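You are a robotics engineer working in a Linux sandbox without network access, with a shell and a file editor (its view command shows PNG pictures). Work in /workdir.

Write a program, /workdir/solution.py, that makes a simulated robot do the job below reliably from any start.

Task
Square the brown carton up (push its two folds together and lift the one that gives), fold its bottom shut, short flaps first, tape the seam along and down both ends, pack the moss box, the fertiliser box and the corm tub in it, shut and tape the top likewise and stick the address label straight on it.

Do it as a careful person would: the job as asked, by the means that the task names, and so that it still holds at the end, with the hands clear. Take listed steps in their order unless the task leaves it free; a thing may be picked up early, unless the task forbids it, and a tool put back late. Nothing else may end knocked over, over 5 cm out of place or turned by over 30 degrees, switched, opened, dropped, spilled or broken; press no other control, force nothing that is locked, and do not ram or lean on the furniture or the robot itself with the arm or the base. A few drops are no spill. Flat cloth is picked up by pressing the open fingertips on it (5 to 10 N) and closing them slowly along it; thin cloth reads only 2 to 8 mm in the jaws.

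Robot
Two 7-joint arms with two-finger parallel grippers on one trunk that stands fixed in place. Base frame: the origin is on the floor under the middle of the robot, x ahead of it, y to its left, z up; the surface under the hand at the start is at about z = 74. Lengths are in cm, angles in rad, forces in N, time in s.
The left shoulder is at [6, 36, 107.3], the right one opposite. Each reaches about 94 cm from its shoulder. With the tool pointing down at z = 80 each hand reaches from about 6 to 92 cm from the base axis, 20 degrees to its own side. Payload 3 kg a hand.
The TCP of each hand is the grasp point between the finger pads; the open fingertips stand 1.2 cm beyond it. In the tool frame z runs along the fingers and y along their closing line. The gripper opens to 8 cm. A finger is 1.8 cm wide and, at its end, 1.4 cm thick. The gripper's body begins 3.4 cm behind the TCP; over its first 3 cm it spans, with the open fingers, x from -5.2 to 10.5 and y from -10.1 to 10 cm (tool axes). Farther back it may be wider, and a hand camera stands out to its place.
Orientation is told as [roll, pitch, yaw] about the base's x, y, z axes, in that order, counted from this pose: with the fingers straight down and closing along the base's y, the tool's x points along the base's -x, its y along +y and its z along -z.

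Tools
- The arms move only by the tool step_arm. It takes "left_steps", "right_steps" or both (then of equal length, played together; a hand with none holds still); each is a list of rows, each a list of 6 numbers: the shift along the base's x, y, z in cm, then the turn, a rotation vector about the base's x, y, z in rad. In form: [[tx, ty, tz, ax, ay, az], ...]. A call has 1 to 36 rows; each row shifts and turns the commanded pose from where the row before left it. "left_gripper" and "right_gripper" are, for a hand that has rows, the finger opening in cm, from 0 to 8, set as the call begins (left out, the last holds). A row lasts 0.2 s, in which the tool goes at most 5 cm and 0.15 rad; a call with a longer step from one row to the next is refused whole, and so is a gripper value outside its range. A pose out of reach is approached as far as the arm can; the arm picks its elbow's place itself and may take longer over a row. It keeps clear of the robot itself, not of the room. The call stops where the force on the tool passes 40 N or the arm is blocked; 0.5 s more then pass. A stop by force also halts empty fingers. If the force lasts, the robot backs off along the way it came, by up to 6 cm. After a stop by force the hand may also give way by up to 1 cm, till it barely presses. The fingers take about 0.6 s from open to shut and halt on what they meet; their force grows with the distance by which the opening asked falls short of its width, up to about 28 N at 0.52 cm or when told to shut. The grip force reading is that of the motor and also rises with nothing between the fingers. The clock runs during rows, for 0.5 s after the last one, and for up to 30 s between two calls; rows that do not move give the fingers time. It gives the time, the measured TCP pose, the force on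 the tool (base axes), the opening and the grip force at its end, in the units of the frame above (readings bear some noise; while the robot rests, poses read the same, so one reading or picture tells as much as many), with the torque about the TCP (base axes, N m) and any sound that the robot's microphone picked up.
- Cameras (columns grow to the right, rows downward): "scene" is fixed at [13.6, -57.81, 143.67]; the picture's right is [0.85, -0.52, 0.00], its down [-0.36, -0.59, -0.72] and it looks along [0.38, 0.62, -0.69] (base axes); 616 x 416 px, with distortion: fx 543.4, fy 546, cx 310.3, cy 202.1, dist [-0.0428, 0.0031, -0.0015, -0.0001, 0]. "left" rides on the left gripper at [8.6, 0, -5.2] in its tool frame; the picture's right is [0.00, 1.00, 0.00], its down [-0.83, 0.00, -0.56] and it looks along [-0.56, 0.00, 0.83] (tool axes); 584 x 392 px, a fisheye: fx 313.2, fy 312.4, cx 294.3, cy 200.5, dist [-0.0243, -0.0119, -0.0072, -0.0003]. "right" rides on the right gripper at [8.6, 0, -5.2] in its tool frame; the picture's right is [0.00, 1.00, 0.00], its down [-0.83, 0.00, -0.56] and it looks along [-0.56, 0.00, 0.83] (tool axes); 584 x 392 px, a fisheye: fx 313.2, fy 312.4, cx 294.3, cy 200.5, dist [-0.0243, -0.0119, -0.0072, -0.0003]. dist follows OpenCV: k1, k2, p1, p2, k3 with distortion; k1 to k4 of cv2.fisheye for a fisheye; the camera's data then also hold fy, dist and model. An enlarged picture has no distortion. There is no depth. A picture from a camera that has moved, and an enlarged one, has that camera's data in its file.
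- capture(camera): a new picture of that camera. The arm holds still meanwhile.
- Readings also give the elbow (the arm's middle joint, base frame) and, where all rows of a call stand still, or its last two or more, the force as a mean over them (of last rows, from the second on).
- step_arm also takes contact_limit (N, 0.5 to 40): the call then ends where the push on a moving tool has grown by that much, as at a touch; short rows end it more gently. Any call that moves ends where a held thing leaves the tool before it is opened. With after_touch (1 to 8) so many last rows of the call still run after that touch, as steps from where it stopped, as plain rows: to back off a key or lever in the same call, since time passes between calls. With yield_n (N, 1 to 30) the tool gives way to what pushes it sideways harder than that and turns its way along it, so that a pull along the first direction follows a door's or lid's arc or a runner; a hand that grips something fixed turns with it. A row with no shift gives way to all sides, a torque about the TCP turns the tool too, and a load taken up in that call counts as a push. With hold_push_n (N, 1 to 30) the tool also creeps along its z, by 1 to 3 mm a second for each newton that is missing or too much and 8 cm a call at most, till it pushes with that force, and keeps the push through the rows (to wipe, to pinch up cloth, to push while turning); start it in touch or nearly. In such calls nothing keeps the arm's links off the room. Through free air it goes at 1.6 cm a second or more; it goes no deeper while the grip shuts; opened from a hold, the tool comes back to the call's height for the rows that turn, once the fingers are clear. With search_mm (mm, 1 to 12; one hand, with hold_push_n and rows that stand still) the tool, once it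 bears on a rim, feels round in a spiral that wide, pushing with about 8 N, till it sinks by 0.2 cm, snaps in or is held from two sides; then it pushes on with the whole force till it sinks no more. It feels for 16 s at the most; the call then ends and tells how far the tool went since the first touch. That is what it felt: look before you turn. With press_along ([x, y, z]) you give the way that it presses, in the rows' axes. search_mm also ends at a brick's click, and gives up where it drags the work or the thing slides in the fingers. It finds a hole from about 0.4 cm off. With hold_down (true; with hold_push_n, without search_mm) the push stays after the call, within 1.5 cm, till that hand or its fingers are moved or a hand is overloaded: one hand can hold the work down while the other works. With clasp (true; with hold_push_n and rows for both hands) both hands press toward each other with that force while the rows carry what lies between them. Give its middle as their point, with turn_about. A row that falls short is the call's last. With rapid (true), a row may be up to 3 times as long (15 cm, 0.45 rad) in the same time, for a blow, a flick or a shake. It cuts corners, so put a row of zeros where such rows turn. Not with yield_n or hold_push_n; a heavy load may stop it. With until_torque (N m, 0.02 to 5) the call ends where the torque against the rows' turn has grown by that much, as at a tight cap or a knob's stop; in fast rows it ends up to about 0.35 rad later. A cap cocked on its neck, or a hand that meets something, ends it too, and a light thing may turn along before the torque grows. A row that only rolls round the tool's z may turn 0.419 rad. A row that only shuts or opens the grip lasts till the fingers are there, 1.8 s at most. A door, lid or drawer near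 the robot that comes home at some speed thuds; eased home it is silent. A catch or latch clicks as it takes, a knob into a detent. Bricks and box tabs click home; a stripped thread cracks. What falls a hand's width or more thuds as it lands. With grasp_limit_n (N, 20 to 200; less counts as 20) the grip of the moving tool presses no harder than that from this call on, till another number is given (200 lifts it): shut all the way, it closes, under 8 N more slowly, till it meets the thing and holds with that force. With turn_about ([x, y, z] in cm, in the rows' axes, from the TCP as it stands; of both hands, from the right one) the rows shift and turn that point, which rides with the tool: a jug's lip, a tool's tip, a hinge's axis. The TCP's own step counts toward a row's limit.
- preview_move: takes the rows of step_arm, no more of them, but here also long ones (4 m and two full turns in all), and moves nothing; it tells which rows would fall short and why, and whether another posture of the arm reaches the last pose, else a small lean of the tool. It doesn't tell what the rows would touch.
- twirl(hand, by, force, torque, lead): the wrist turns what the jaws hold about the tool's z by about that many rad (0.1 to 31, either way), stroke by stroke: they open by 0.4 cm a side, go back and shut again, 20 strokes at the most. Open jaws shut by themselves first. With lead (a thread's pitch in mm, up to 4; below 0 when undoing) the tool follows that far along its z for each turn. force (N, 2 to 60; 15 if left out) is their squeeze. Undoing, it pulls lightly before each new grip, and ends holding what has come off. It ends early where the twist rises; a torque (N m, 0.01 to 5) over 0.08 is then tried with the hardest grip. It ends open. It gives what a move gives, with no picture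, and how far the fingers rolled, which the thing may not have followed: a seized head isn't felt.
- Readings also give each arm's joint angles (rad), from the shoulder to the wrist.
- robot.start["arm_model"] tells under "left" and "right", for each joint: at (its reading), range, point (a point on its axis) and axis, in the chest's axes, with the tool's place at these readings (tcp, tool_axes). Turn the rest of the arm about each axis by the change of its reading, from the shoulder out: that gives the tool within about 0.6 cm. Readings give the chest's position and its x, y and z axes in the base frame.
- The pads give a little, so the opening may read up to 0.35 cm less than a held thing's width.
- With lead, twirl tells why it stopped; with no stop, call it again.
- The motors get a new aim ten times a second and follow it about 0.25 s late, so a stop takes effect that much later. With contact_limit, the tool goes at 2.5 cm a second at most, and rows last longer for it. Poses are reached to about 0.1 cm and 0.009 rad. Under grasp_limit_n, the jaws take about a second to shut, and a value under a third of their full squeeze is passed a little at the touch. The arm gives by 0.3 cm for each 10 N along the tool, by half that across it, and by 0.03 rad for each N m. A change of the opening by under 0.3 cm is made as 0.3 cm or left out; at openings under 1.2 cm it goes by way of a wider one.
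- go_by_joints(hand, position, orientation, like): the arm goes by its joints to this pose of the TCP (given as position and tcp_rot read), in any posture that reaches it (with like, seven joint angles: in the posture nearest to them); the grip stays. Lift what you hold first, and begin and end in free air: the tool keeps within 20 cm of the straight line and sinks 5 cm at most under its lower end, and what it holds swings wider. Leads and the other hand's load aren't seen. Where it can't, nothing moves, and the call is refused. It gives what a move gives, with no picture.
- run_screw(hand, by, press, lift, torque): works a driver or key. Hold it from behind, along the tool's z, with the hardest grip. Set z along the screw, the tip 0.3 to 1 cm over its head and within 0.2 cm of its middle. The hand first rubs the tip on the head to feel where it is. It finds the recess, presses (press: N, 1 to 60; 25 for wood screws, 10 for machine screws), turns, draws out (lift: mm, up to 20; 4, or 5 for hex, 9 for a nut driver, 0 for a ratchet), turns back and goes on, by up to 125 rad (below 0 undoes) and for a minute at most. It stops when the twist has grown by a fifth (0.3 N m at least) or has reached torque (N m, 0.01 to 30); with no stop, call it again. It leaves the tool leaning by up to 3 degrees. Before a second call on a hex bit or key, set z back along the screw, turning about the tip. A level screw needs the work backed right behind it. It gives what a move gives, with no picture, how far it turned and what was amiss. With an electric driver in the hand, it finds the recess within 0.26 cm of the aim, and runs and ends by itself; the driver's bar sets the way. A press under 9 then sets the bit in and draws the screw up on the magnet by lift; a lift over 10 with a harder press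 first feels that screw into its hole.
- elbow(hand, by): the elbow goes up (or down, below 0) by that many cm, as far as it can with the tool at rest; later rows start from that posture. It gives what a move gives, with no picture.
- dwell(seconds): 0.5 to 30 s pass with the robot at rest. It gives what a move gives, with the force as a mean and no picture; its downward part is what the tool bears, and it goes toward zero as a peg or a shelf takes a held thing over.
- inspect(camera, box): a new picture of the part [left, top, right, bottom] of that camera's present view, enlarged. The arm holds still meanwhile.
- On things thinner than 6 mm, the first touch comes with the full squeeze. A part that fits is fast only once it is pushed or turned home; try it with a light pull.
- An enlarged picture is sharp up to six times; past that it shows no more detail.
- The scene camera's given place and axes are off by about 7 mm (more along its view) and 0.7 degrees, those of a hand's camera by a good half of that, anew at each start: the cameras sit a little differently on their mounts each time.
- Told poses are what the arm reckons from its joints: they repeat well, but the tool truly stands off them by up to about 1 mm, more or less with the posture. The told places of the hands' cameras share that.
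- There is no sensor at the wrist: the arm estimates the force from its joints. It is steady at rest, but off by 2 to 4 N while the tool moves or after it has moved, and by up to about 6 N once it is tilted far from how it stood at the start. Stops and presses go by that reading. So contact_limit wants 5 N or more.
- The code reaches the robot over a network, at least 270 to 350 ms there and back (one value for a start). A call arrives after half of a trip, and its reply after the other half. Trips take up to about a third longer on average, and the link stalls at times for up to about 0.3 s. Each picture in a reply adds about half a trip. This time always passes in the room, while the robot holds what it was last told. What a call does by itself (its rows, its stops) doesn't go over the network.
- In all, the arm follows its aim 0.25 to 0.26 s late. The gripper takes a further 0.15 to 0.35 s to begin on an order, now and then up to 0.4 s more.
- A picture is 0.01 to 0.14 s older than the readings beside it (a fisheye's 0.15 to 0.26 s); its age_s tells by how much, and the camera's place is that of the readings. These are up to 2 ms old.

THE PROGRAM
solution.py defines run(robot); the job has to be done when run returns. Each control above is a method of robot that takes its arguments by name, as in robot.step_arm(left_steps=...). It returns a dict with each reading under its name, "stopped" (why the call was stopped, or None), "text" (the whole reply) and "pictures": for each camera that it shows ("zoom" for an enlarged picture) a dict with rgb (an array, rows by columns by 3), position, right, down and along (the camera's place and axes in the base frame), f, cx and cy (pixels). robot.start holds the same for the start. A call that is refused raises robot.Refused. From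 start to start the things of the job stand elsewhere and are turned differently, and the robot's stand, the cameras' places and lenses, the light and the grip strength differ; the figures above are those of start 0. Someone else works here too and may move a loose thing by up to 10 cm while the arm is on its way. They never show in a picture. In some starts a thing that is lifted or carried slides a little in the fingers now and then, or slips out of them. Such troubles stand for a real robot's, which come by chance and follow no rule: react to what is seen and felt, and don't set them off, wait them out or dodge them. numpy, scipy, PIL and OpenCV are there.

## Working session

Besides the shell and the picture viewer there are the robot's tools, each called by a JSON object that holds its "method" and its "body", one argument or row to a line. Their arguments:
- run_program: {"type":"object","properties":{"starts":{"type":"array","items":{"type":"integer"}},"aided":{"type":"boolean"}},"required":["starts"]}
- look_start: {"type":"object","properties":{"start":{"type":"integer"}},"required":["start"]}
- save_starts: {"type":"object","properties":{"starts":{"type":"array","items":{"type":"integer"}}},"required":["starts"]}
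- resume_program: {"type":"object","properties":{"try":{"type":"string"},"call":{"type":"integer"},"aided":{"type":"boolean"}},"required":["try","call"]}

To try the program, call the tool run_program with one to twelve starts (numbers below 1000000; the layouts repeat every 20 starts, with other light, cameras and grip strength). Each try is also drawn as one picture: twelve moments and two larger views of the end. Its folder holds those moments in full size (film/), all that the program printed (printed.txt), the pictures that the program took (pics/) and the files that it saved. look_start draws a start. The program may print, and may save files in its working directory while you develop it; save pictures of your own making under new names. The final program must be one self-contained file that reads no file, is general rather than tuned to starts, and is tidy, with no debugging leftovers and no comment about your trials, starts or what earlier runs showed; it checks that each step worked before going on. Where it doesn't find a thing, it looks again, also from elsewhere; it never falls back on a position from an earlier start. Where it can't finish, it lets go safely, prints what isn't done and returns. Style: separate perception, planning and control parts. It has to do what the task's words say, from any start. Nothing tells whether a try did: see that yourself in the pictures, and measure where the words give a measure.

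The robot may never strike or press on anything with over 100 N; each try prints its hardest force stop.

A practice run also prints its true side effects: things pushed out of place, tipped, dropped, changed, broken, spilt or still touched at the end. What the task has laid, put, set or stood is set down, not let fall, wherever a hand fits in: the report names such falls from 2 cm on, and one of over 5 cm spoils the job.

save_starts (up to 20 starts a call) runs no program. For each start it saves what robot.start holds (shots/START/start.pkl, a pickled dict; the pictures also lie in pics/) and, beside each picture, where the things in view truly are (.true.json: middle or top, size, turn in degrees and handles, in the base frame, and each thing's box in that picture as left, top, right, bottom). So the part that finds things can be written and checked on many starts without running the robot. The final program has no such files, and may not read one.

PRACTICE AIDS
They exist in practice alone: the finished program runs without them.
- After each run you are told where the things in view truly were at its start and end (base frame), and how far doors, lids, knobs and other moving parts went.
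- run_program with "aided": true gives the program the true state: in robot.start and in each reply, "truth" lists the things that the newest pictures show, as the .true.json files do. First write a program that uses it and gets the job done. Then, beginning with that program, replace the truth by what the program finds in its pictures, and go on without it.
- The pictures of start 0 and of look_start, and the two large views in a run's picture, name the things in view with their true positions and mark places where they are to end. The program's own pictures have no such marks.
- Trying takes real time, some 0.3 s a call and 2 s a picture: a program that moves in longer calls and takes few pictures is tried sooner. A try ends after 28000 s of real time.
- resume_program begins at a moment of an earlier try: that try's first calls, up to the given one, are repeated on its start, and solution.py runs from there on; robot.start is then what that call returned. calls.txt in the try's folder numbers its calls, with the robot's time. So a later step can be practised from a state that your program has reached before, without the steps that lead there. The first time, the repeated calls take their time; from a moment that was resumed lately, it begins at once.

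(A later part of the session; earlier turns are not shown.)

```bash
cd /workdir && cat src/44_job.py
```

```text
# ======================================================================================
# Control: the job
# ======================================================================================

OPEN, SHUT = (0, 0, 0, 0), (90, 90, 90, 90)
NO_LOAD = np.zeros((0, 4))
UNKNOWN_BENCH = [upright_box(60, -10, 0, 80, 200, 17), upright_box(98, -10, 0, 50, 200, 27)]


class Job:
    """The steps of the job. Each looks before it acts, checks its result and raises Trouble if that is wrong."""

    def __init__(self, robot):
        self.hands = Hands(robot)
        self.planner = self.hands.planner
        self.eyes = Eyes(self.hands)
        self.world = None
        self.places = {}
        self.surveys = 0

    def note(self, **changes):
        self.world = replace(self.world, **changes)
        self.planner.boxes = self.world.boxes()

    def travel(self, hand, posture, *poses):
        self.hands.travel(hand, list(poses), POSTURE[posture])

    def travel_both(self, postures, *pairs):
        for k, hand in enumerate(HANDS):
            self.travel(hand, postures[k], *[pair[k] for pair in pairs])

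    def park(self, *hands):
        for hand in hands:
            self.hands.park(hand, self.world.carton.y)

    # ---------------------------------------------------------------------------- looking

    def survey(self):
        self.planner.boxes = UNKNOWN_BENCH
        offset = 4 * self.surveys * heading(140 * self.surveys)
        self.surveys += 1
        self.world = find_world(self.eyes.survey(offset))
        self.note()

    def views_round(self, target, facing, azimuths, elevation=58, distance=38):
        """Views of the target by both hands, from so many degrees to either side of the way it is faced."""
        views = []
        self.park("right")
        for hand, sign in (("left", -1), ("right", 1)):
            views += self.eyes.look(hand, *[viewpoint(target, facing + sign * azimuth, elevation, distance)
                                            for azimuth in azimuths])
            self.park(hand)
        for view in views:
            view.hide([box.widened() for box in self.world.gun.boxes()])
        return views

    def look_at_flat(self):
        flat = self.world.carton
        views = self.views_round(flat.at(0, 0, TABLE), 0, (35,), 62, 42)
        flat = fit_outline(views, "card", [flat], 28) or find_flat_carton(views)
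        if flat is None:
            raise Trouble("the flat carton was not found")
        self.note(carton=flat)
        return flat

    def look_at_carton(self, *guesses):
        self.note(carton=guesses[0])
        self.views = self.views_round(guesses[0].middle, guesses[0].yaw + 90, (95, 35))
        carton = find_carton(self.views, guesses)
        if carton is None:
            raise Trouble("the carton was not found as it should be")
        self.note(carton=carton)
        return carton

    # ---------------------------------------------------------------------------- the goods

    def look_for_article(self, name):
        """Looks where the article was, then ever farther round that place."""
        last = self.world.goods[name]
        for offset, azimuth in ((0 * X, -20), (-8 * X + 8 * Y, 20), (8 * X - 8 * Y, -40), (-10 * X - 10 * Y, 0)):
            views = self.eyes.look("left", viewpoint(last.at(0, 0, TABLE) + offset, azimuth, 62, 40))
            seen = views and find_article(views, name, any_way=True, near=last.values(), within=25.0)
            if seen:
                self.note(goods={**self.world.goods, name: seen})
                return seen
        raise Trouble("the %s was not found" % name)

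    def take(self, name):
        """Picks an article up with the left hand; gives it and the grip."""
        hands = self.hands
        self.park("right")
        for _ in range(4):
            article = self.world.goods[name]
            grip, _ = choose_grip(article, self.world.boxes(without=article))
            self.travel("left", "overhead", backed(grip.pose, 9), grip.pose)
            seen = fit_outline(self.eyes.look("left"), GOODS[name][0], [article], 9)
            if seen is None:
                self.look_for_article(name)
                continue
            self.note(goods={**self.world.goods, name: seen})
            if seen.near(article, 1.0, 8):
                break
        else:
            raise Trouble("the %s does not stay where it is seen" % name)
        turn = yawed(seen.yaw - article.yaw)
        grip.pose = seen.at(0, 0, 0) + turn @ (grip.pose[0] - article.at(0, 0, 0)), turn @ grip.pose[1]
        hands.go("left", backed(grip.pose, 3), step=2, grip=grip.opening)
        if hands.go("left", grip.pose, step=0.5, contact_limit=9):
            raise Trouble("the fingers landed on the %s" % name)
        hands.grip("left", 0, grasp_limit_n=20)
        if abs(hands.opening("left") - grip.width) > 0.6:
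            raise Trouble("the %s is not in the jaws" % name)
        self.note(goods={key: thing for key, thing in self.world.goods.items() if key != name})
        self.planner.load["left"] = grip.load(seen)
        hands.go("left", backed(grip.pose, 2), step=0.7)
        hands.go("left", backed(grip.pose, 9), step=2.5)
        return seen, grip

    def let_go_of(self, grip):
        if self.hands.opening("left") < grip.width - 0.6:
            raise Trouble("the load has left the jaws")
        self.hands.grip("left", min(8.0, grip.width + 1.2))
        self.planner.load["left"] = NO_LOAD

    def set_down(self, article, grip):
        """Puts the held article on the table as given."""
        boxes = self.world.boxes()
        pose = choose_grip(article, boxes, grip.width)[0].pose
        self.travel("left", "overhead", backed(pose, 9), pose)
        self.hands.go("left", backed(pose, 1.5), step=2)
        self.hands.go("left", backed(pose, 0.05), step=0.3, contact_limit=8)
        self.let_go_of(grip)
        self.note(goods={**self.world.goods, article.name: article})
        self.hands.go("left", backed(pose, 9), step=2)

    def make_room(self, occupied):
        """Sets aside the goods that are in the way of the occupied balls."""
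        for name, article in list(self.world.goods.items()):
            if gap_to_boxes(occupied, [article.boxes()[0].widened()]) < GOODS_GAP:
                spot = free_spot(self.planner, self.world, article, occupied)
                if spot is not article:
                    self.set_down(spot, self.take(name)[1])

    # ---------------------------------------------------------------------------- squaring

    def lay_out(self):
        """Chooses the places to work in, clears them and slides the flat carton to the first."""
        self.planner.boxes = self.world.fixed_boxes()
        for stage in (BOTTOM, TOP):
            self.places[stage] = choose_work_place(self.planner, self.world, stage, self.world.goods.values())
        track = choose_squaring_track(self.planner, self.world)
        self.note()
        goal = FlatCarton(*track[-1])
        self.make_room(np.vstack([SQUARING.occupied(goal), *at_places(DRAG_BALLS, track)]
                                 + [stage.occupied(place) for stage, place in self.places.items()]))
        for _ in range(3):
            flat = self.look_at_flat()
            if flat.near(goal, 1.5, 5):
                return
            self.slide([FlatCarton(*place) for place in drag_track(self.world, goal.values())[0]])
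        raise Trouble("the flat carton could not be slid into place")

    def slide(self, track):
        hands = self.hands
        self.travel_both(("slide left", "slide right"), drag_pair(track[0], 9), drag_pair(track[0], 0), drag_pair(track[-1], 0))
        hands.both(drag_pair(track[0], 1.5), step=2, grip=5)
        hands.both(drag_pair(track[0], 0.6), step=0.3)
        unloaded = [hands.force(hand)[2] for hand in HANDS]
        hands.both(drag_pair(track[0], -0.15), step=0.15)
        lifts = [np.clip((hands.force(hand)[2] - zero - 10) / 33, -0.3, 0.3) for hand, zero in zip(HANDS, unloaded)]
        pressed = [[shifted(pose, lift * Z) for pose, lift in zip(drag_pair(flat, -0.15), lifts)] for flat in track]
        hands.both(pressed[0], pressed[0], step=0.15)
        hands.both(*pressed[1:], step=1.0, turn=0.05)
        hands.both(drag_pair(track[-1], 9), step=2)
        self.note(carton=track[-1])

    def square(self):
        hands, flat = self.hands, self.world.carton

        def outside(gap, height):
            return fold_stop(flat, -gap, height=height), fold_lift(flat, 33 + gap, max(height, 0.9))

        self.travel_both(("flat left", "flat right"), outside(1, 9), outside(1, 0.25), opening_pairs(flat, 33)[-1])
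        hands.both(outside(1, 2), step=2, grip=3)
        hands.both(outside(1, 0.25), outside(0.2, 0.25), step=0.3)
        if not hands.go("right", fold_lift(flat, 30, 0.9), step=0.15, contact_limit=6):
            raise Trouble("the folds were not where they were seen")
        span = 30 + (hands.aim["right"][0] - fold_lift(flat, 30, 0.9)[0]) @ flat.along
        pairs = opening_pairs(flat, span)
        hands.both(pairs[0], step=0.2)
        hands.both(pairs[1], step=0.3)
        hands.both(*pairs[2:], step=0.7, turn=0.06)
        self.note(carton=squared(flat))
        hands.go("right", wall_arc(flat, span, 79, 0.6), step=0.2)
        hands.go("left", *[shifted(pairs[-1][0], up * Z - back * flat.along) for back, up in ((1, 1), (5, 20), (14, 25))], step=2)
        hands.go("right", *[wall_arc(flat, span, *at) for at in ((90, 0.55), (100, 0.55), (110, 0.3), (120, 0), (128, -0.1))], step=1)
        hands.go("right", wall_arc(flat, span, 138, -0.15), step=0.15, contact_limit=8)
        hands.go("right", *[wall_arc(flat, span, angle, -0.15) for angle in (130, 120, 110, 100, 90)], step=1)
        hands.go("right", *[shifted(hands.aim["right"], out * flat.along + up * Z) for out, up in ((1, 1), (3, 14))], step=1.5)
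        if abs(self.look_at_carton(squared(flat)).skew) > 15:
            raise Trouble("the carton has sprung back")

    # ---------------------------------------------------------------------------- turning

    def stand(self, standing):
        """Takes the lying carton by a flap and stands it up as given."""
        hands, lying = self.hands, self.world.carton
        grip = stand_pose(lying, standing, 0)
        turning = [stand_pose(lying, standing, k / 9, min(3, k)) for k in range(1, 10)]
        self.travel("left", "stand up", shifted(backed(grip, 6), 8 * Z), grip, *turning[2::3])
        hands.go("left", backed(grip, 6), backed(grip, 3), step=2, grip=3)
        if hands.go("left", grip, step=0.5, contact_limit=9):
            raise Trouble("the fingers met the flap's edge")
        hands.grip("left", 0, grasp_limit_n=200)
        hands.go("left", *turning, step=1.5, turn=0.08)
        hands.go("left", stand_pose(lying, standing, 1, 0.6), step=1)
        hands.go("left", stand_pose(lying, standing, 1, 0.05), step=0.2)
        hands.grip("left", 3)
        hands.go("left", backed(hands.aim["left"], 10), step=2)
        self.look_at_carton(standing)

    def stand_on_flaps(self):
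        self.stand(self.places[BOTTOM])

    def lay_down(self):
        """Clasps the carton by its short walls and tips it away from the robot."""
        hands, standing = self.hands, self.world.carton
        lying = laid_down(self.places[BOTTOM])

        def pair(part, half_width, lift=0.0):
            return clasp_pair(standing, lying, part, half_width, lift)

        self.travel_both(("clasp left", "clasp right"), pair(0, 15, 12), pair(0, 10), pair(0.5, 10), pair(1, 10))
        hands.both(pair(0, 13), step=3, grip=5)
        hands.both(pair(0, 11), step=1)
        hands.both(pair(0, 9.95), step=0.2)
        hands.both(pair(0, 9.95, 1.5), step=0.5)
        hands.both(*[pair(k / 9, 9.95, 1.5) for k in range(1, 10)], step=1.5, turn=0.1)
        hands.both(pair(1, 9.95, 0.3), pair(1, 10.8, 0.3), step=0.3)
        hands.both(pair(1, 13, 0.3), step=1)
        hands.both(pair(1, 15, 18), step=3)
        self.look_at_carton(lying)

    def stand_upright(self):
        self.stand(replace(self.places[TOP], flaps=(OPEN, SHUT)))

    # ---------------------------------------------------------------------------- packing

    def spread_flaps(self):
        """Bends the long flaps outwards, so that the hand can reach down into the carton."""
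        hands, carton = self.hands, self.world.carton
        self.travel_both(("spread left", "far side"), *[spread_pair(carton, *at) for at in ((22, 10), (22,), (-100,))])
        hands.both(spread_pair(carton, 22, 4), step=2, grip=5)
        hands.both(spread_pair(carton, 22), step=1)
        hands.both(*[spread_pair(carton, angle) for angle in range(0, -101, -20)], step=0.5)
        hands.wait(5)
        hands.both(*[spread_pair(carton, *at) for at in ((-70,), (-40,), (-30, 3))], step=1)
        hands.both(spread_pair(carton, -30, 12), step=3)
        spread = replace(carton, flaps=((*carton.flaps[0][:2], -57, -57), SHUT))
        if max(self.look_at_carton(spread, carton).flaps[0][2:]) > -35:
            raise Trouble("the long flaps do not stay spread")

    def pack(self, name):
        hands, carton = self.hands, self.world.carton
        along, floor = PACKING[name]
        article, grip = self.take(name)
        inward = -np.sign(along)
        low = max(79.9, floor + article.size[2] + TIP - GRIP_DEPTH + 0.1)
        self.travel("left", "pack, camera left" if along > 0 else "pack, camera right",
                    pack_pose(carton, along + inward, 100), pack_pose(carton, along, low))
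        hands.go("left", pack_pose(carton, along + inward, 92), step=3)
        hands.go("left", pack_pose(carton, along + inward, low + 5), pack_pose(carton, along, low + 2.5), step=1)
        hands.go("left", pack_pose(carton, along, low), step=0.3, contact_limit=25)
        self.let_go_of(grip)
        hands.go("left", pack_pose(carton, along + inward / 2, 86), step=1)
        hands.go("left", pack_pose(carton, along + inward, 100), step=3)
        top = patch(carton.at(along, 0, floor + article.size[2]), 1.5 * carton.along, 1.5 * carton.side)
        if coloured_share(self.eyes.look("left"), GOODS[name][0], top) < 0.3:
            raise Trouble("the %s is not seen in the carton" % name)

    # ---------------------------------------------------------------------------- closing

    def fold_short_flaps(self):
        """Bends both short flaps well past flat, as far as the load allows, since they spring back."""
        hands, carton = self.hands, self.world.carton
        radius, limits, rest = (3.3, (121, 106), 60) if carton.stance == "upright" else (2.3, (150, 150), 80)

        def pair(angle):
            return short_flap_pair(carton, angle, radius, np.interp(angle, [0, 60, 150], [60, 50, 44]), limits)

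        start = min(-25, *[angle - 20 for angle in carton.flaps[0][:2]])
        self.travel_both(("end left", "end right"), [shifted(backed(pose, 4), 8 * Z) for pose in pair(start)], pair(start), pair(120))
        hands.both(pair(start), step=2, grip=4)
        hands.both(*[pair(angle) for angle in (0, 20, 40, 60, 90, limits[1] - 25)], step=0.5)
        hands.both(pair(limits[0]), step=0.15)
        hands.wait(7)
        hands.both(pair(100), pair(rest - 5), [shifted(backed(pose, 4), 2 * Z) for pose in pair(rest - 5)], step=0.6)
        hands.both([shifted(backed(pose, 10), 10 * Z) for pose in pair(rest - 5)], step=3)
        folded = replace(carton, flaps=((rest, rest, *carton.flaps[0][2:]), carton.flaps[1]))
        if min(self.look_at_carton(folded, carton).flaps[0][:2]) < 40:
            raise Trouble("the short flaps have sprung back")

    def fold_long_flaps(self):
        """Folds both long flaps over the short ones and ends with the left hand holding them shut."""
        hands, carton = self.hands, self.world.carton
        near, far = [min(angle, 0) for angle in carton.flaps[0][2:]]
        start = near_flap_pose(carton, near - 16)
        near_way = [near_flap_pose(carton, angle) for angle in (near / 2, 0, 20, 45, 70, 94)]
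        far_way = [far_flap_pose(carton, angle) for angle in (far, far * 2 / 3, far / 3, 0, 20, 45, 70, 97)]
        self.travel("left", "near side", shifted(backed(start, 4), 3 * Z), *near_way[1::2])
        self.travel("right", "far side", short_flap_holder(carton, 12), short_flap_holder(carton, 0), far_way[0])
        hands.go("right", short_flap_holder(carton, 5.5), step=2, grip=8)
        hands.go("right", short_flap_holder(carton, -0.3), step=0.4)
        hands.go("left", start, step=1.5, grip=5)
        hands.go("left", *near_way, step=0.5)
        hands.go("left", shifted(near_way[-1], -0.3 * Z), step=0.2)
        hands.go("right", short_flap_holder(carton, 9, 4), step=1.5)
        outside = shifted(far_way[0], 2 * carton.side)
        hands.go("right", shifted(outside, 7 * Z), step=2, grip=5)
        hands.go("right", outside, step=1)
        hands.go("right", *far_way, step=0.5)
        hands.wait(6)
        hands.go("left", near_flap_pose(carton, 60), near_flap_pose(carton, 20), shifted(near_flap_pose(carton, -10), 7 * Z), step=1)
        self.note(carton=replace(carton, flaps=((90, 90, 48, 90), carton.flaps[1])))
        self.travel("left", "hold shut", shifted(seam_holder(carton, 12, side=-14), -9 * carton.along), seam_holder(carton, 0))
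        hands.go("left", seam_holder(carton, 6, side=-3), step=2, grip=8)
        hands.go("left", seam_holder(carton, 4, side=-1.5), seam_holder(carton, 2, side=-0.3), seam_holder(carton, 1), step=0.6)
        hands.go("left", seam_holder(carton, -0.9), step=0.2)
        hands.go("right", shifted(far_way[-1], 3 * Z), shifted(far_way[-1], 16 * Z + 3 * carton.side), step=1.5)
        self.note(carton=replace(carton, flaps=(SHUT, carton.flaps[1])))

    def lean_holder(self, carton, *tilts):
        self.hands.go("left", *[seam_holder(carton, -0.9, tilt) for tilt in tilts], step=1, turn=0.06)

    def take_gun(self):
        hands = self.hands
        for _ in range(3):
            views = self.eyes.look("right", viewpoint(self.world.gun.at(-3, 0, 77), self.world.gun.yaw + 30, 65, 30))
            gun = find_gun(views, self.world.gun)
            if gun is None:
                continue
            self.note(gun=gun)
            self.travel("right", "overhead", gun_grip(gun, 9), gun_grip(gun))
            seen = fit_outline(self.eyes.look("right"), "green", [gun], 20, whole=0.2)
            if seen and seen.near(gun, 0.8, 4):
                break
        else:
            raise Trouble("the tape gun was not found")
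        hands.go("right", gun_grip(gun, 3), step=2, grip=4.5)
        if hands.go("right", gun_grip(gun), step=0.4, contact_limit=9):
            raise Trouble("the fingers landed on the tape gun")
        hands.grip("right", 0)
        if abs(hands.opening("right") - 2.2) > 0.4:
            raise Trouble("the tape gun is not in the jaws")
        self.gun_home = gun
        self.note(gun=None)
        self.planner.load["right"] = GUN_BALLS
        hands.go("right", gun_grip(gun, 3), step=0.5)
        hands.go("right", gun_grip(gun, 9), step=2)

    def put_gun_back(self):
        hands, gun = self.hands, self.gun_home
        self.travel("right", "overhead", gun_grip(gun, 9), gun_grip(gun))
        hands.go("right", gun_grip(gun, 1.5), step=2)
        hands.go("right", gun_grip(gun, -0.05), step=0.2, contact_limit=12)
        hands.grip("right", 4.5)
        self.planner.load["right"] = NO_LOAD
        self.note(gun=gun)
        hands.go("right", gun_grip(gun, 9), step=2)

    def run_tape(self, held, carton):
        """Rolls the gun up the left wall, along the seam and down the right wall, and cuts the tape."""
        hands = self.hands

        def roll(stations, **options):
            hands.go("right", *tape_poses(carton, stations), **options)

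        self.travel("right", "tape", *tape_poses(carton, TAPE_START + TAPE_CORNER[-1:]))
        roll(TAPE_START[1:2], step=2)
        roll(TAPE_START[2:], step=1)
        roll(TAPE_UP[:1], step=0.3)
        roll(TAPE_UP[1:], step=0.3)
        roll(TAPE_CORNER, step=0.3)
        hands.go("left", seam_holder(held, 2), step=0.6)
        hands.go("left", seam_holder(held, 2.5, side=-5), shifted(seam_holder(held, 6, side=-11), -13 * held.along), step=2)
        self.travel("left", "end left", end_holder(carton, 8, -22), end_holder(carton, 0))
        roll(TAPE_ALONG, step=0.6)
        hands.go("left", end_holder(carton, 5, -14), end_holder(carton, 2), step=2, grip=7)
        hands.go("left", end_holder(carton, -0.7), step=0.3)
        for station in TAPE_DOWN:
            roll([station], step=0.3, turn=0.04)
        hands.sounds.clear()
        for station in TAPE_CUT:
            roll([station], step=0.5, turn=0.04)
            if "snap" in hands.sounds:
                break
        roll(TAPE_AWAY, step=0.6)
        hands.go("left", end_holder(carton, 2), end_holder(carton, 10, -16), step=1.5)

    def tape(self):
        self.fold_long_flaps()
        held = self.world.carton
        views = self.eyes.look("right", *[viewpoint(held.middle, held.yaw + turn, 55, 34) for turn in (180, 225)])
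        for view in views:
            view.hide([box.widened() for box in self.world.gun.boxes()])
        carton = find_carton(views, [held]) or held
        self.park("right")
        self.lean_holder(held, 42, 32, 22, 12)
        self.take_gun()
        self.travel("right", "overhead", (vec(52, held.y - 40, 112), self.hands.aim["right"][1]))
        self.lean_holder(held, 22, 32, 42, 52)
        self.run_tape(held, carton)
        self.park("left")
        self.put_gun_back()
        self.look_at_carton(carton)

    # ---------------------------------------------------------------------------- the label

    def take_label(self):
        hands, label = self.hands, self.world.feeder.label()
        views = self.eyes.look("left", viewpoint(label.at(0, 0, label.z), label.yaw, 48, 22))
        label = find_label(views, label)
        if label is None:
            raise Trouble("the label was not found")
        grip = label_grip(label)
        self.travel("left", "take label", shifted(grip, 3 * Z - 6 * label.along), grip)
        hands.go("left", shifted(grip, -3 * label.along), step=1.5, grip=5)
        hands.go("left", grip, step=0.5)
        hands.grip("left", 0, grasp_limit_n=200)
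        hands.go("left", shifted(grip, 1.5 * (Z - label.along)), step=0.3)
        hands.go("left", *[shifted(grip, up * Z - back * label.along) for back, up in ((4, 5), (8, 12))], step=0.8)
        self.planner.load["left"] = LABEL_BALLS

    def stick_label(self):
        hands, spot = self.hands, label_spot(self.world.carton)
        self.take_label()
        self.travel("left", "lay label", label_lay(spot, 10), label_lay(spot))
        self.travel("right", "press label", label_press(spot, 9, 9), label_press(spot, 2.9, 0))
        hands.go("left", label_lay(spot, 3), step=1.5)
        hands.go("left", label_lay(spot, 0.1), step=0.25)
        hands.go("right", label_press(spot, 2.9, 2), step=1, grip=2.5)
        hands.go("right", label_press(spot, 2.9, -0.5), step=0.25)
        hands.grip("left", 1.5)
        self.planner.load["left"] = NO_LOAD
        hands.go("left", backed(label_lay(spot, 0.1), 3), step=0.3)
        hands.go("left", backed(label_lay(spot, 0.1), 18), step=2)
        hands.go("right", label_press(spot, 2.9, 2), step=0.7)
        for along in (0.0, -2.9):
            hands.go("right", label_press(spot, along, 1.5, 12), step=1.5)
            hands.go("right", label_press(spot, along, -0.45, 12), step=0.25)
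            hands.go("right", label_press(spot, along, 1.5, 12), step=0.7)
        hands.go("right", label_press(spot, 6, 14, 12), step=2)
        self.look_at_carton(self.world.carton)

    def steps(self):
        return [("look the bench over", self.survey),
                ("make room", self.lay_out),
                ("square the carton", self.square),
                ("stand it bottom up", self.stand_on_flaps),
                ("fold the bottom's short flaps", self.fold_short_flaps),
                ("shut and tape the bottom", self.tape),
                ("lay the carton down", self.lay_down),
                ("stand it upright", self.stand_upright),
                ("spread the top's long flaps", self.spread_flaps),
                *[("pack the " + name, partial(self.pack, name)) for name in GOODS],
                ("fold the top's short flaps", self.fold_short_flaps),
                ("shut and tape the top", self.tape),
                ("stick the label on", self.stick_label)]


def run(robot):
    job = Job(robot)
    for name, step in job.steps():
        step()
```

```bash
cd /workdir && cat src/22_things.py
```

```text
# ======================================================================================
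# Perception: the things
# ======================================================================================

class Window:
    """An undistorted close-up of one view round a point, in which outlines are tried against a colour."""

    def __init__(self, view, colour, centre, reach, cell):
        self.place, self.cell = view.place, cell
        self.axes = axes_zy(centre - view.place, view.axes[:, 1])
        self.focal = np.linalg.norm(centre - view.place) / cell
        self.half = int(reach / cell)
        offsets = np.arange(-self.half, self.half + 1) / self.focal
        points = self.place + level_grid(offsets, offsets, 1.0).transpose(1, 0, 2) @ self.axes.T
        self.evidence = view.sample(view.evidence(colour), points)
        self.free = view.sample(view.free, points)

    def draw(self, solids):
        mask = np.zeros(self.evidence.shape, np.uint8)
        for corners in solids:
            rays = (corners - self.place) @ self.axes
            pixels = rays[:, :2] / np.maximum(rays[:, 2:], 1.0) * self.focal + self.half
            cv2.fillConvexPoly(mask, cv2.convexHull((pixels * 16).astype(np.int32)), 1, shift=4)
        return mask

    def score(self, solids):
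        mask = self.draw(solids)
        return cv2.mean(self.evidence, mask)[0] * cv2.countNonZero(mask) * self.cell ** 2

    def tally(self, solids):
        """Seen and rightly coloured area inside the outline, and the same for a band round it."""
        mask = self.draw(solids)
        band = cv2.dilate(mask, np.ones((3, 3), np.uint8), iterations=int(1.0 / self.cell)) > mask
        return vec(*[(layer * region).sum() for region in (mask, band) for layer in (self.free, self.evidence > 0)],
                   mask.sum())


def climb(score, start, steps, rounds):
    """Pattern search for the highest score; the steps are halved so many times."""
    def explore(point, value, size):
        for change in np.diag(size)[size > 0]:
            for trial in (point + change, point - change):
                result = score(trial)
                if result > value:
                    point, value = trial, result
                    break
        return point, value

    best, top = np.array(start, float), score(np.array(start, float))
    for size in [np.array(steps, float) / 2 ** k for k in range(rounds)]:
        point, value = explore(best, top, size)
        while value > top + 1e-3:
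            best, top, leap = point, value, 2 * point - best
            point, value = explore(leap, score(leap), size)
            if value <= top + 1e-3:
                point, value = explore(best, top, size)
    return best, top


def fit_outline(views, colour, guesses, reach, cover=0.7, whole=0.4):
    """The thing, adjusted from the best guess so that its outline matches the colour; None if none does."""
    def windows(thing, cell):
        centre = np.vstack(thing.solids()).mean(axis=0)
        return [Window(view, colour, centre, reach, cell) for view in views]

    def refine(thing, frames, scale, rounds):
        def score(values):
            solids = thing.moved(values).solids()
            return sum(frame.score(solids) for frame in frames)
        values, top = climb(score, thing.values(), scale * thing.steps(), rounds)
        return top, thing.moved(values)

    if not views:
        return None
    rough = [refine(guess, windows(guess, reach / 60), 1.0, 2) for guess in guesses]
    thing = max(rough, key=lambda result: result[0])[1]
    frames = windows(thing, reach / 220)
    thing = refine(thing, frames, 0.5, 5)[1]
    seen, right, band, spilt, area = sum(frame.tally(thing.solids()) for frame in frames)
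    return thing if seen > whole * area and right > cover * seen and spilt < 0.3 * band else None


def colour_spots(views, colour, z, size, near=None, within=40.0, count=2):
    """Middles (x, y) of the strongest patches of a colour at that height."""
    near = vec(55.0, -10.0) if near is None else near[:2]
    offsets = np.arange(-within - size, within + size, 0.5)
    xs, ys = near[0] + offsets, near[1] + offsets
    strength = cv2.GaussianBlur(colour_map(views, colour, level_grid(xs, ys, z)), (0, 0), size / 1.5)
    strength[np.maximum.outer(np.abs(offsets), np.abs(offsets)) > within] = -9
    spots = []
    for _ in range(count):
        i, j = np.unravel_index(strength.argmax(), strength.shape)
        if strength[i, j] > -0.5:
            spots.append((xs[i], ys[j]))
        strength[np.hypot.outer(xs - xs[i], ys - ys[j]) < 1.5 * size] = -9
    return spots


def disc(centre, radius, axes=np.eye(3)):
    angles = np.arange(24) * math.pi / 12
    return centre + radius * np.c_[np.cos(angles), np.sin(angles)] @ axes[:, :2].T


@dataclass
class Thing:
    """Something that rests on the table at (x, y) with its first axis heading along yaw."""
    x: float
    y: float
    yaw: float

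    @property
    def along(self):
        return heading(self.yaw)

    @property
    def side(self):
        return heading(self.yaw + 90)

    def at(self, along, side, z):
        return vec(self.x, self.y, z) + along * self.along + side * self.side

    def values(self):
        return vec(self.x, self.y, self.yaw)

    def steps(self):
        return vec(1.0, 1.0, 6.0)

    def moved(self, values):
        return replace(self, x=values[0], y=values[1], yaw=values[2])

    def near(self, thing, distance, angle):
        return math.hypot(self.x - thing.x, self.y - thing.y) < distance and abs(wrap(self.yaw - thing.yaw)) < angle

    def solids(self):
        """Convex sets of points whose outline has the thing's colour."""
        return [box.corners() for box in self.boxes()]

    def boxes(self):
        raise NotImplementedError


class FlatCarton(Thing):
    """The collapsed carton; its first axis runs from the left fold to the right one."""
    LENGTH, WIDTH = 33.2, 22.1

    def boxes(self):
        return [upright_box(self.x, self.y, self.yaw, self.LENGTH, self.WIDTH, 0.9)]


@dataclass
class Carton(Thing):
    """The opened carton, its first axis along the long walls.

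    It lies on a long wall, stands on its flaps or stands on its shut end. For each end (the upper
    or near one first) it has the angles of the left, right, near and far flap: 0 is open, 90 shut.
    """
    stance: str = "lying"
    flaps: tuple = ((0, 0, 0, 0), (0, 0, 0, 0))
    skew: float = 0.0
    LONG, SHORT, HIGH, FLAP = 10.35, 6.85, 4.55, 6.5
    MIDDLE = {"lying": 80.85, "on flaps": 85.1, "upright": 78.7}

    @property
    def middle(self):
        return self.at(0, 0, self.MIDDLE[self.stance])

    def values(self):
        return vec(self.x, self.y, self.yaw, self.skew, *self.flaps[0])

    def steps(self):
        return vec(1.0, 1.0, 5.0, 4.0 * (self.stance != "upright"), *[12.0 * (a < 85) for a in self.flaps[0]])

    def moved(self, values):
        return replace(super().moved(values), skew=values[3], flaps=(tuple(values[4:]), self.flaps[1]))

    def _panels(self):
        """The body's corners, then each open flap's, as (along, across, towards the first end)."""
        panels = [CORNERS * [self.LONG, self.SHORT, self.HIGH]]
        for end, angles in zip((1, -1), self.flaps):
            for (axis, sign), angle in zip(((0, -1), (0, 1), (1, -1), (1, 1)), angles):
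                if angle < 85:
                    out, width = (self.LONG, self.SHORT - 0.5) if axis == 0 else (self.SHORT, self.LONG - 0.3)
                    hinge = self.HIGH - 0.35 * (axis == 0)
                    panel = np.array([[sign * (out - r * sin(angle)), w, end * (hinge + r * cos(angle))]
                                      for r in (0, self.FLAP) for w in (-width, width)])
                    panels.append(panel[:, [axis, 1 - axis, 2]])
        return panels

    def solids(self):
        second, third = (Z, -self.side) if self.stance == "lying" else (self.side, Z)
        axes = np.array([self.along, cos(self.skew) * second + sin(self.skew) * self.along, third])
        return [self.middle + panel @ axes for panel in self._panels()]

    def boxes(self):
        frame, boxes = yawed(self.yaw), []
        for corners in self.solids():
            local = corners @ frame
            low, high = local.min(axis=0), local.max(axis=0)
            boxes.append(Box(frame @ (low + high) / 2, frame, (high - low) / 2))
        return boxes


class Gun(Thing):
    """The tape gun lying on its side, its first axis from the handle to the nose."""
    HUB = (3.72, 0.92)

    def solids(self):
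        handle = upright_box(*self.at(-8.7, -1.72, 0)[:2], self.yaw, 12.4, 2.1, 2.9, floor=75.45)
        return [handle.corners(), disc(self.at(*self.HUB, 79.4), 3.65)]

    def boxes(self):
        parts = [(-8.7, -1.7, 12.8, 2.2, 4.5), (*self.HUB, 10.8, 4.6, 5.6), (*self.HUB, 4.6, 10.8, 5.6),
                 (*self.HUB, 8.4, 8.4, 5.8), (11.5, -4.0, 8.2, 4.4, 5.5)]
        return [upright_box(*self.at(u, v, 0)[:2], self.yaw, *size) for u, v, *size in parts]


class Feeder(Thing):
    """The label feeder, its first axis from the peel bar to the back."""

    def solids(self):
        return [self.boxes()[0].corners()]

    def boxes(self):
        label = self.label()
        return [upright_box(self.x, self.y, self.yaw, 11.8, 12.0, 7.5),
                upright_box(label.x, label.y, self.yaw, Label.LENGTH, Label.WIDTH, 7.5)]

    def label(self):
        """Where it offers its label."""
        return Label(*self.at(-3.95, 0, 0)[:2], self.yaw)


@dataclass
class Label(Thing):
    """The flat label, its first axis along its length."""
    z: float = 81.5
    LENGTH, WIDTH = 8.6, 5.6

    def boxes(self):
        return [upright_box(self.x, self.y, self.yaw, self.LENGTH, self.WIDTH, 0.0, floor=self.z)]


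@dataclass
class Article(Thing):
    """One of the goods; size is its length, width and height as it rests on the given floor."""
    name: str = ""
    size: tuple = ()
    floor: float = TABLE

    @property
    def top(self):
        return self.floor + self.size[2]

    @property
    def round(self):
        return self.name == "corm tub" and self.size[2] > self.size[0]

    def steps(self):
        return vec(0.6, 0.6, 0.0 if self.round else 10.0)

    def boxes(self):
        return [upright_box(self.x, self.y, self.yaw, *self.size, floor=self.floor)]

    def solids(self):
        if self.name != "corm tub":
            return super().solids()
        if self.round:
            return [np.vstack([disc(self.at(0, 0, self.top - d), 2.55) for d in (0, 1.1)])]
        axes = np.column_stack([self.side, Z])
        return [np.vstack([disc(self.at(2.6 - d, 0, self.floor + 2.55), 2.55, axes) for d in (0, 1.1)])]


# Colour and the ways of resting (the usual one first) of the goods, in the order of packing.
GOODS = {
    "moss box": ("green", [(9.5, 4.5, 4.0), (9.5, 4.0, 4.5), (4.5, 4.0, 9.5)]),
    "fertiliser box": ("yellow", [(7.0, 4.0, 3.0), (7.0, 3.0, 4.0), (4.0, 3.0, 7.0)]),
    "corm tub": ("purple", [(5.1, 5.1, 5.15), (5.15, 5.1, 5.1)]),
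}


def best_views(views, point, count=3):
    """The views that show the point most centrally and from nearest by."""
    def badness(view):
        ray = (point - view.place) @ view.axes
        around = point + 4 * level_grid(vec(-1, 0, 1), vec(-1, 0, 1), 0.0)
        return np.linalg.norm(ray) ** 2 / max(ray[2], 1.0) + 60 * (1 - view.sample(view.free, around).mean())
    return sorted(views, key=badness)[:count]


def find_thing(views, colour, z, size, guesses_at, reach, cover=0.7, **where):
    """Tries the guesses at each patch of the colour in turn."""
    for x, y in colour_spots(views, colour, z, size, **where):
        found = fit_outline(best_views(views, vec(x, y, z)), colour, guesses_at(x, y), reach, cover)
        if found:
            return found
    return None


def find_flat_carton(views):
    flat = find_thing(views, "card", TABLE + 0.7, 16, lambda x, y: [
        FlatCarton(x, y, yaw) for yaw in range(-150, 0, 45)], 28, within=25.0)
    return flat and replace(flat, yaw=wrap(flat.yaw + 80, 180) - 80)


def find_gun(views, near=None):
    """The roll with its green hub marks the gun; the handle then gives its heading."""
    where = dict(near=vec(58, -45), within=25.0) if near is None else dict(near=near.at(*Gun.HUB, 0), within=16.0)
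    for x, y in colour_spots(views, "green", 79.4, 6, count=4, **where):
        if colour_map(views, "tape", disc(vec(x, y, 79.2), 4.7)[None]).mean() > 0:
            guesses = [Gun(*Gun(x, y, yaw).at(*-vec(*Gun.HUB), 0)[:2], yaw) for yaw in range(-180, 180, 15)]
            found = fit_outline(best_views(views, vec(x - 5, y, 78)), "green", guesses, 20)
            if found:
                return replace(found, yaw=wrap(found.yaw))
    return None


def find_feeder(views):
    feeder = find_thing(views, "dark", TABLE + 5, 10, lambda x, y: [Feeder(x, y, yaw) for yaw in (-15, 15)], 14,
                        cover=0.55, near=vec(65, 12), within=20.0, count=3)
    return feeder and replace(feeder, yaw=wrap(feeder.yaw, 90))


def find_article(views, name, floor=TABLE, any_way=False, **where):
    colour, sizes = GOODS[name]

    def guesses(x, y):
        ways = [Article(x, y, 0.0, name, size, floor) for size in (sizes if any_way else sizes[:1])]
        return [replace(way, yaw=yaw) for way in ways
                for yaw in ([0] if way.round else range(0, 360 if name == "corm tub" else 180, 45))]
    return find_thing(views, colour, floor + sizes[0][2] - 0.7, 4, guesses, 9, count=4, **where)


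def find_carton(views, guesses):
    return fit_outline(views, "card", guesses, 27)


def find_label(views, guess):
    return fit_outline(views, "bright", [guess], 8, cover=0.55)


def coloured_share(views, colour, points):
    """The share of a grid of points at which the views show the colour."""
    return float((colour_map(views, colour, points) > 0).mean())


def patch(centre, first, second):
    """A grid of points that reaches from the centre by the two vectors, either way."""
    steps = np.linspace(-1, 1, 21)
    return centre + steps[:, None, None] * first + steps[None, :, None] * second


@dataclass
class Bench:
    """The table's outline and what stands round the work place."""
    outline: np.ndarray
    surroundings: list

    def inside(self, points):
        """How far points (..., 2 or 3) lie within the table's edge."""
        edges = np.roll(self.outline, -1, axis=0) - self.outline
        inward = np.c_[-edges[:, 1], edges[:, 0]] / np.linalg.norm(edges, axis=1)[:, None]
        return (points[..., :2] @ inward.T - (self.outline * inward).sum(axis=1)).min(axis=-1)


def find_bench(views, gun, feeder):
    """Maps the bare table, the foot of the leaflet behind the work place and the things right of the gun."""
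    xs, ys = np.arange(15.0, 100, 0.5), np.arange(-85.0, 50, 0.5)
    grid = level_grid(xs, ys, TABLE)
    votes = sum((view.sample(view.evidence("table"), grid) > 0).astype(int) for view in views)
    bare = (votes >= 2) | (colour_map(views, "table", grid) > -0.2) & (votes > 0)
    bare = cv2.morphologyEx(bare.astype(np.uint8), cv2.MORPH_OPEN, np.ones((5, 5), np.uint8))
    _, labels, stats, _ = cv2.connectedComponentsWithStats(bare)
    large = np.flatnonzero(stats[1:, cv2.CC_STAT_AREA] > 0.05 * stats[1:, cv2.CC_STAT_AREA].max()) + 1
    outline = cv2.convexHull(grid[np.isin(labels, large)][:, :2].astype(np.float32))[:, 0].astype(float)

    paper = cv2.blur(colour_map(views, "paper", grid), (3, 3)) > 0
    paper[xs < gun.x + 8] = False
    columns = np.flatnonzero((ys > gun.y + 15) & (ys < feeder.y - 12) & paper.any(axis=0))
    if len(columns) < 20:
        return None
    foot_x, foot_y = xs[paper[:, columns].argmax(axis=0)] - 0.5, ys[columns]
    foot = max((Thing(x, foot_y.mean(), yaw) for yaw in np.arange(-20.0, 21) for x in np.unique(foot_x)),
               key=lambda line: (np.abs((np.c_[foot_x - line.x, foot_y - line.y] @ line.along[:2])) < 0.7).sum())
    lean = yawed(foot.yaw) @ rotation(Y, 36)
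    leaflet = Box(foot.at(0, 0, TABLE) + lean @ vec(15, 0, 16.5), lean, vec(15, 90, 16.5))

    gun_side = min(box.corners()[:, 1].min() for box in gun.boxes())
    strip = (np.abs(grid[..., 0] - gun.x + 6) < 12) & (grid[..., 1] < min(gun_side - 1, gun.y - 11))
    taken = np.sort(grid[strip & (votes == 0) & (Bench(outline, []).inside(grid) > 2)][:, 1])
    edge = max(taken[-10] if len(taken) > 10 else -99, gun.y - 15)
    return Bench(outline, [leaflet, upright_box(gun.x, edge - 30, 0, 120, 60, 19)])


@dataclass
class World:
    """What is known to be on the bench; what is held or packed is left out."""
    bench: Bench
    gun: Gun
    feeder: Feeder
    carton: Thing
    goods: dict

    def fixed_boxes(self):
        return self.bench.surroundings + self.feeder.boxes()

    def boxes(self, without=None):
        things = [self.gun, self.carton, *self.goods.values()]
        return self.fixed_boxes() + [box for thing in things if thing and thing is not without for box in thing.boxes()]


def find_world(views):
    """Everything that the job needs."""
    gun, feeder = find_gun(views), find_feeder(views)
    goods = {name: find_article(views, name, near=vec(45, 10), within=25.0) for name in GOODS}
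    found = {"tape gun": gun, "label feeder": feeder, "carton": find_flat_carton(views), **goods,
             "bench": gun and feeder and find_bench(views, gun, feeder)}
    for name, thing in found.items():
        if thing is None:
            raise Trouble("the %s was not found" % name)
    return World(found["bench"], gun, feeder, found["carton"], goods)
```

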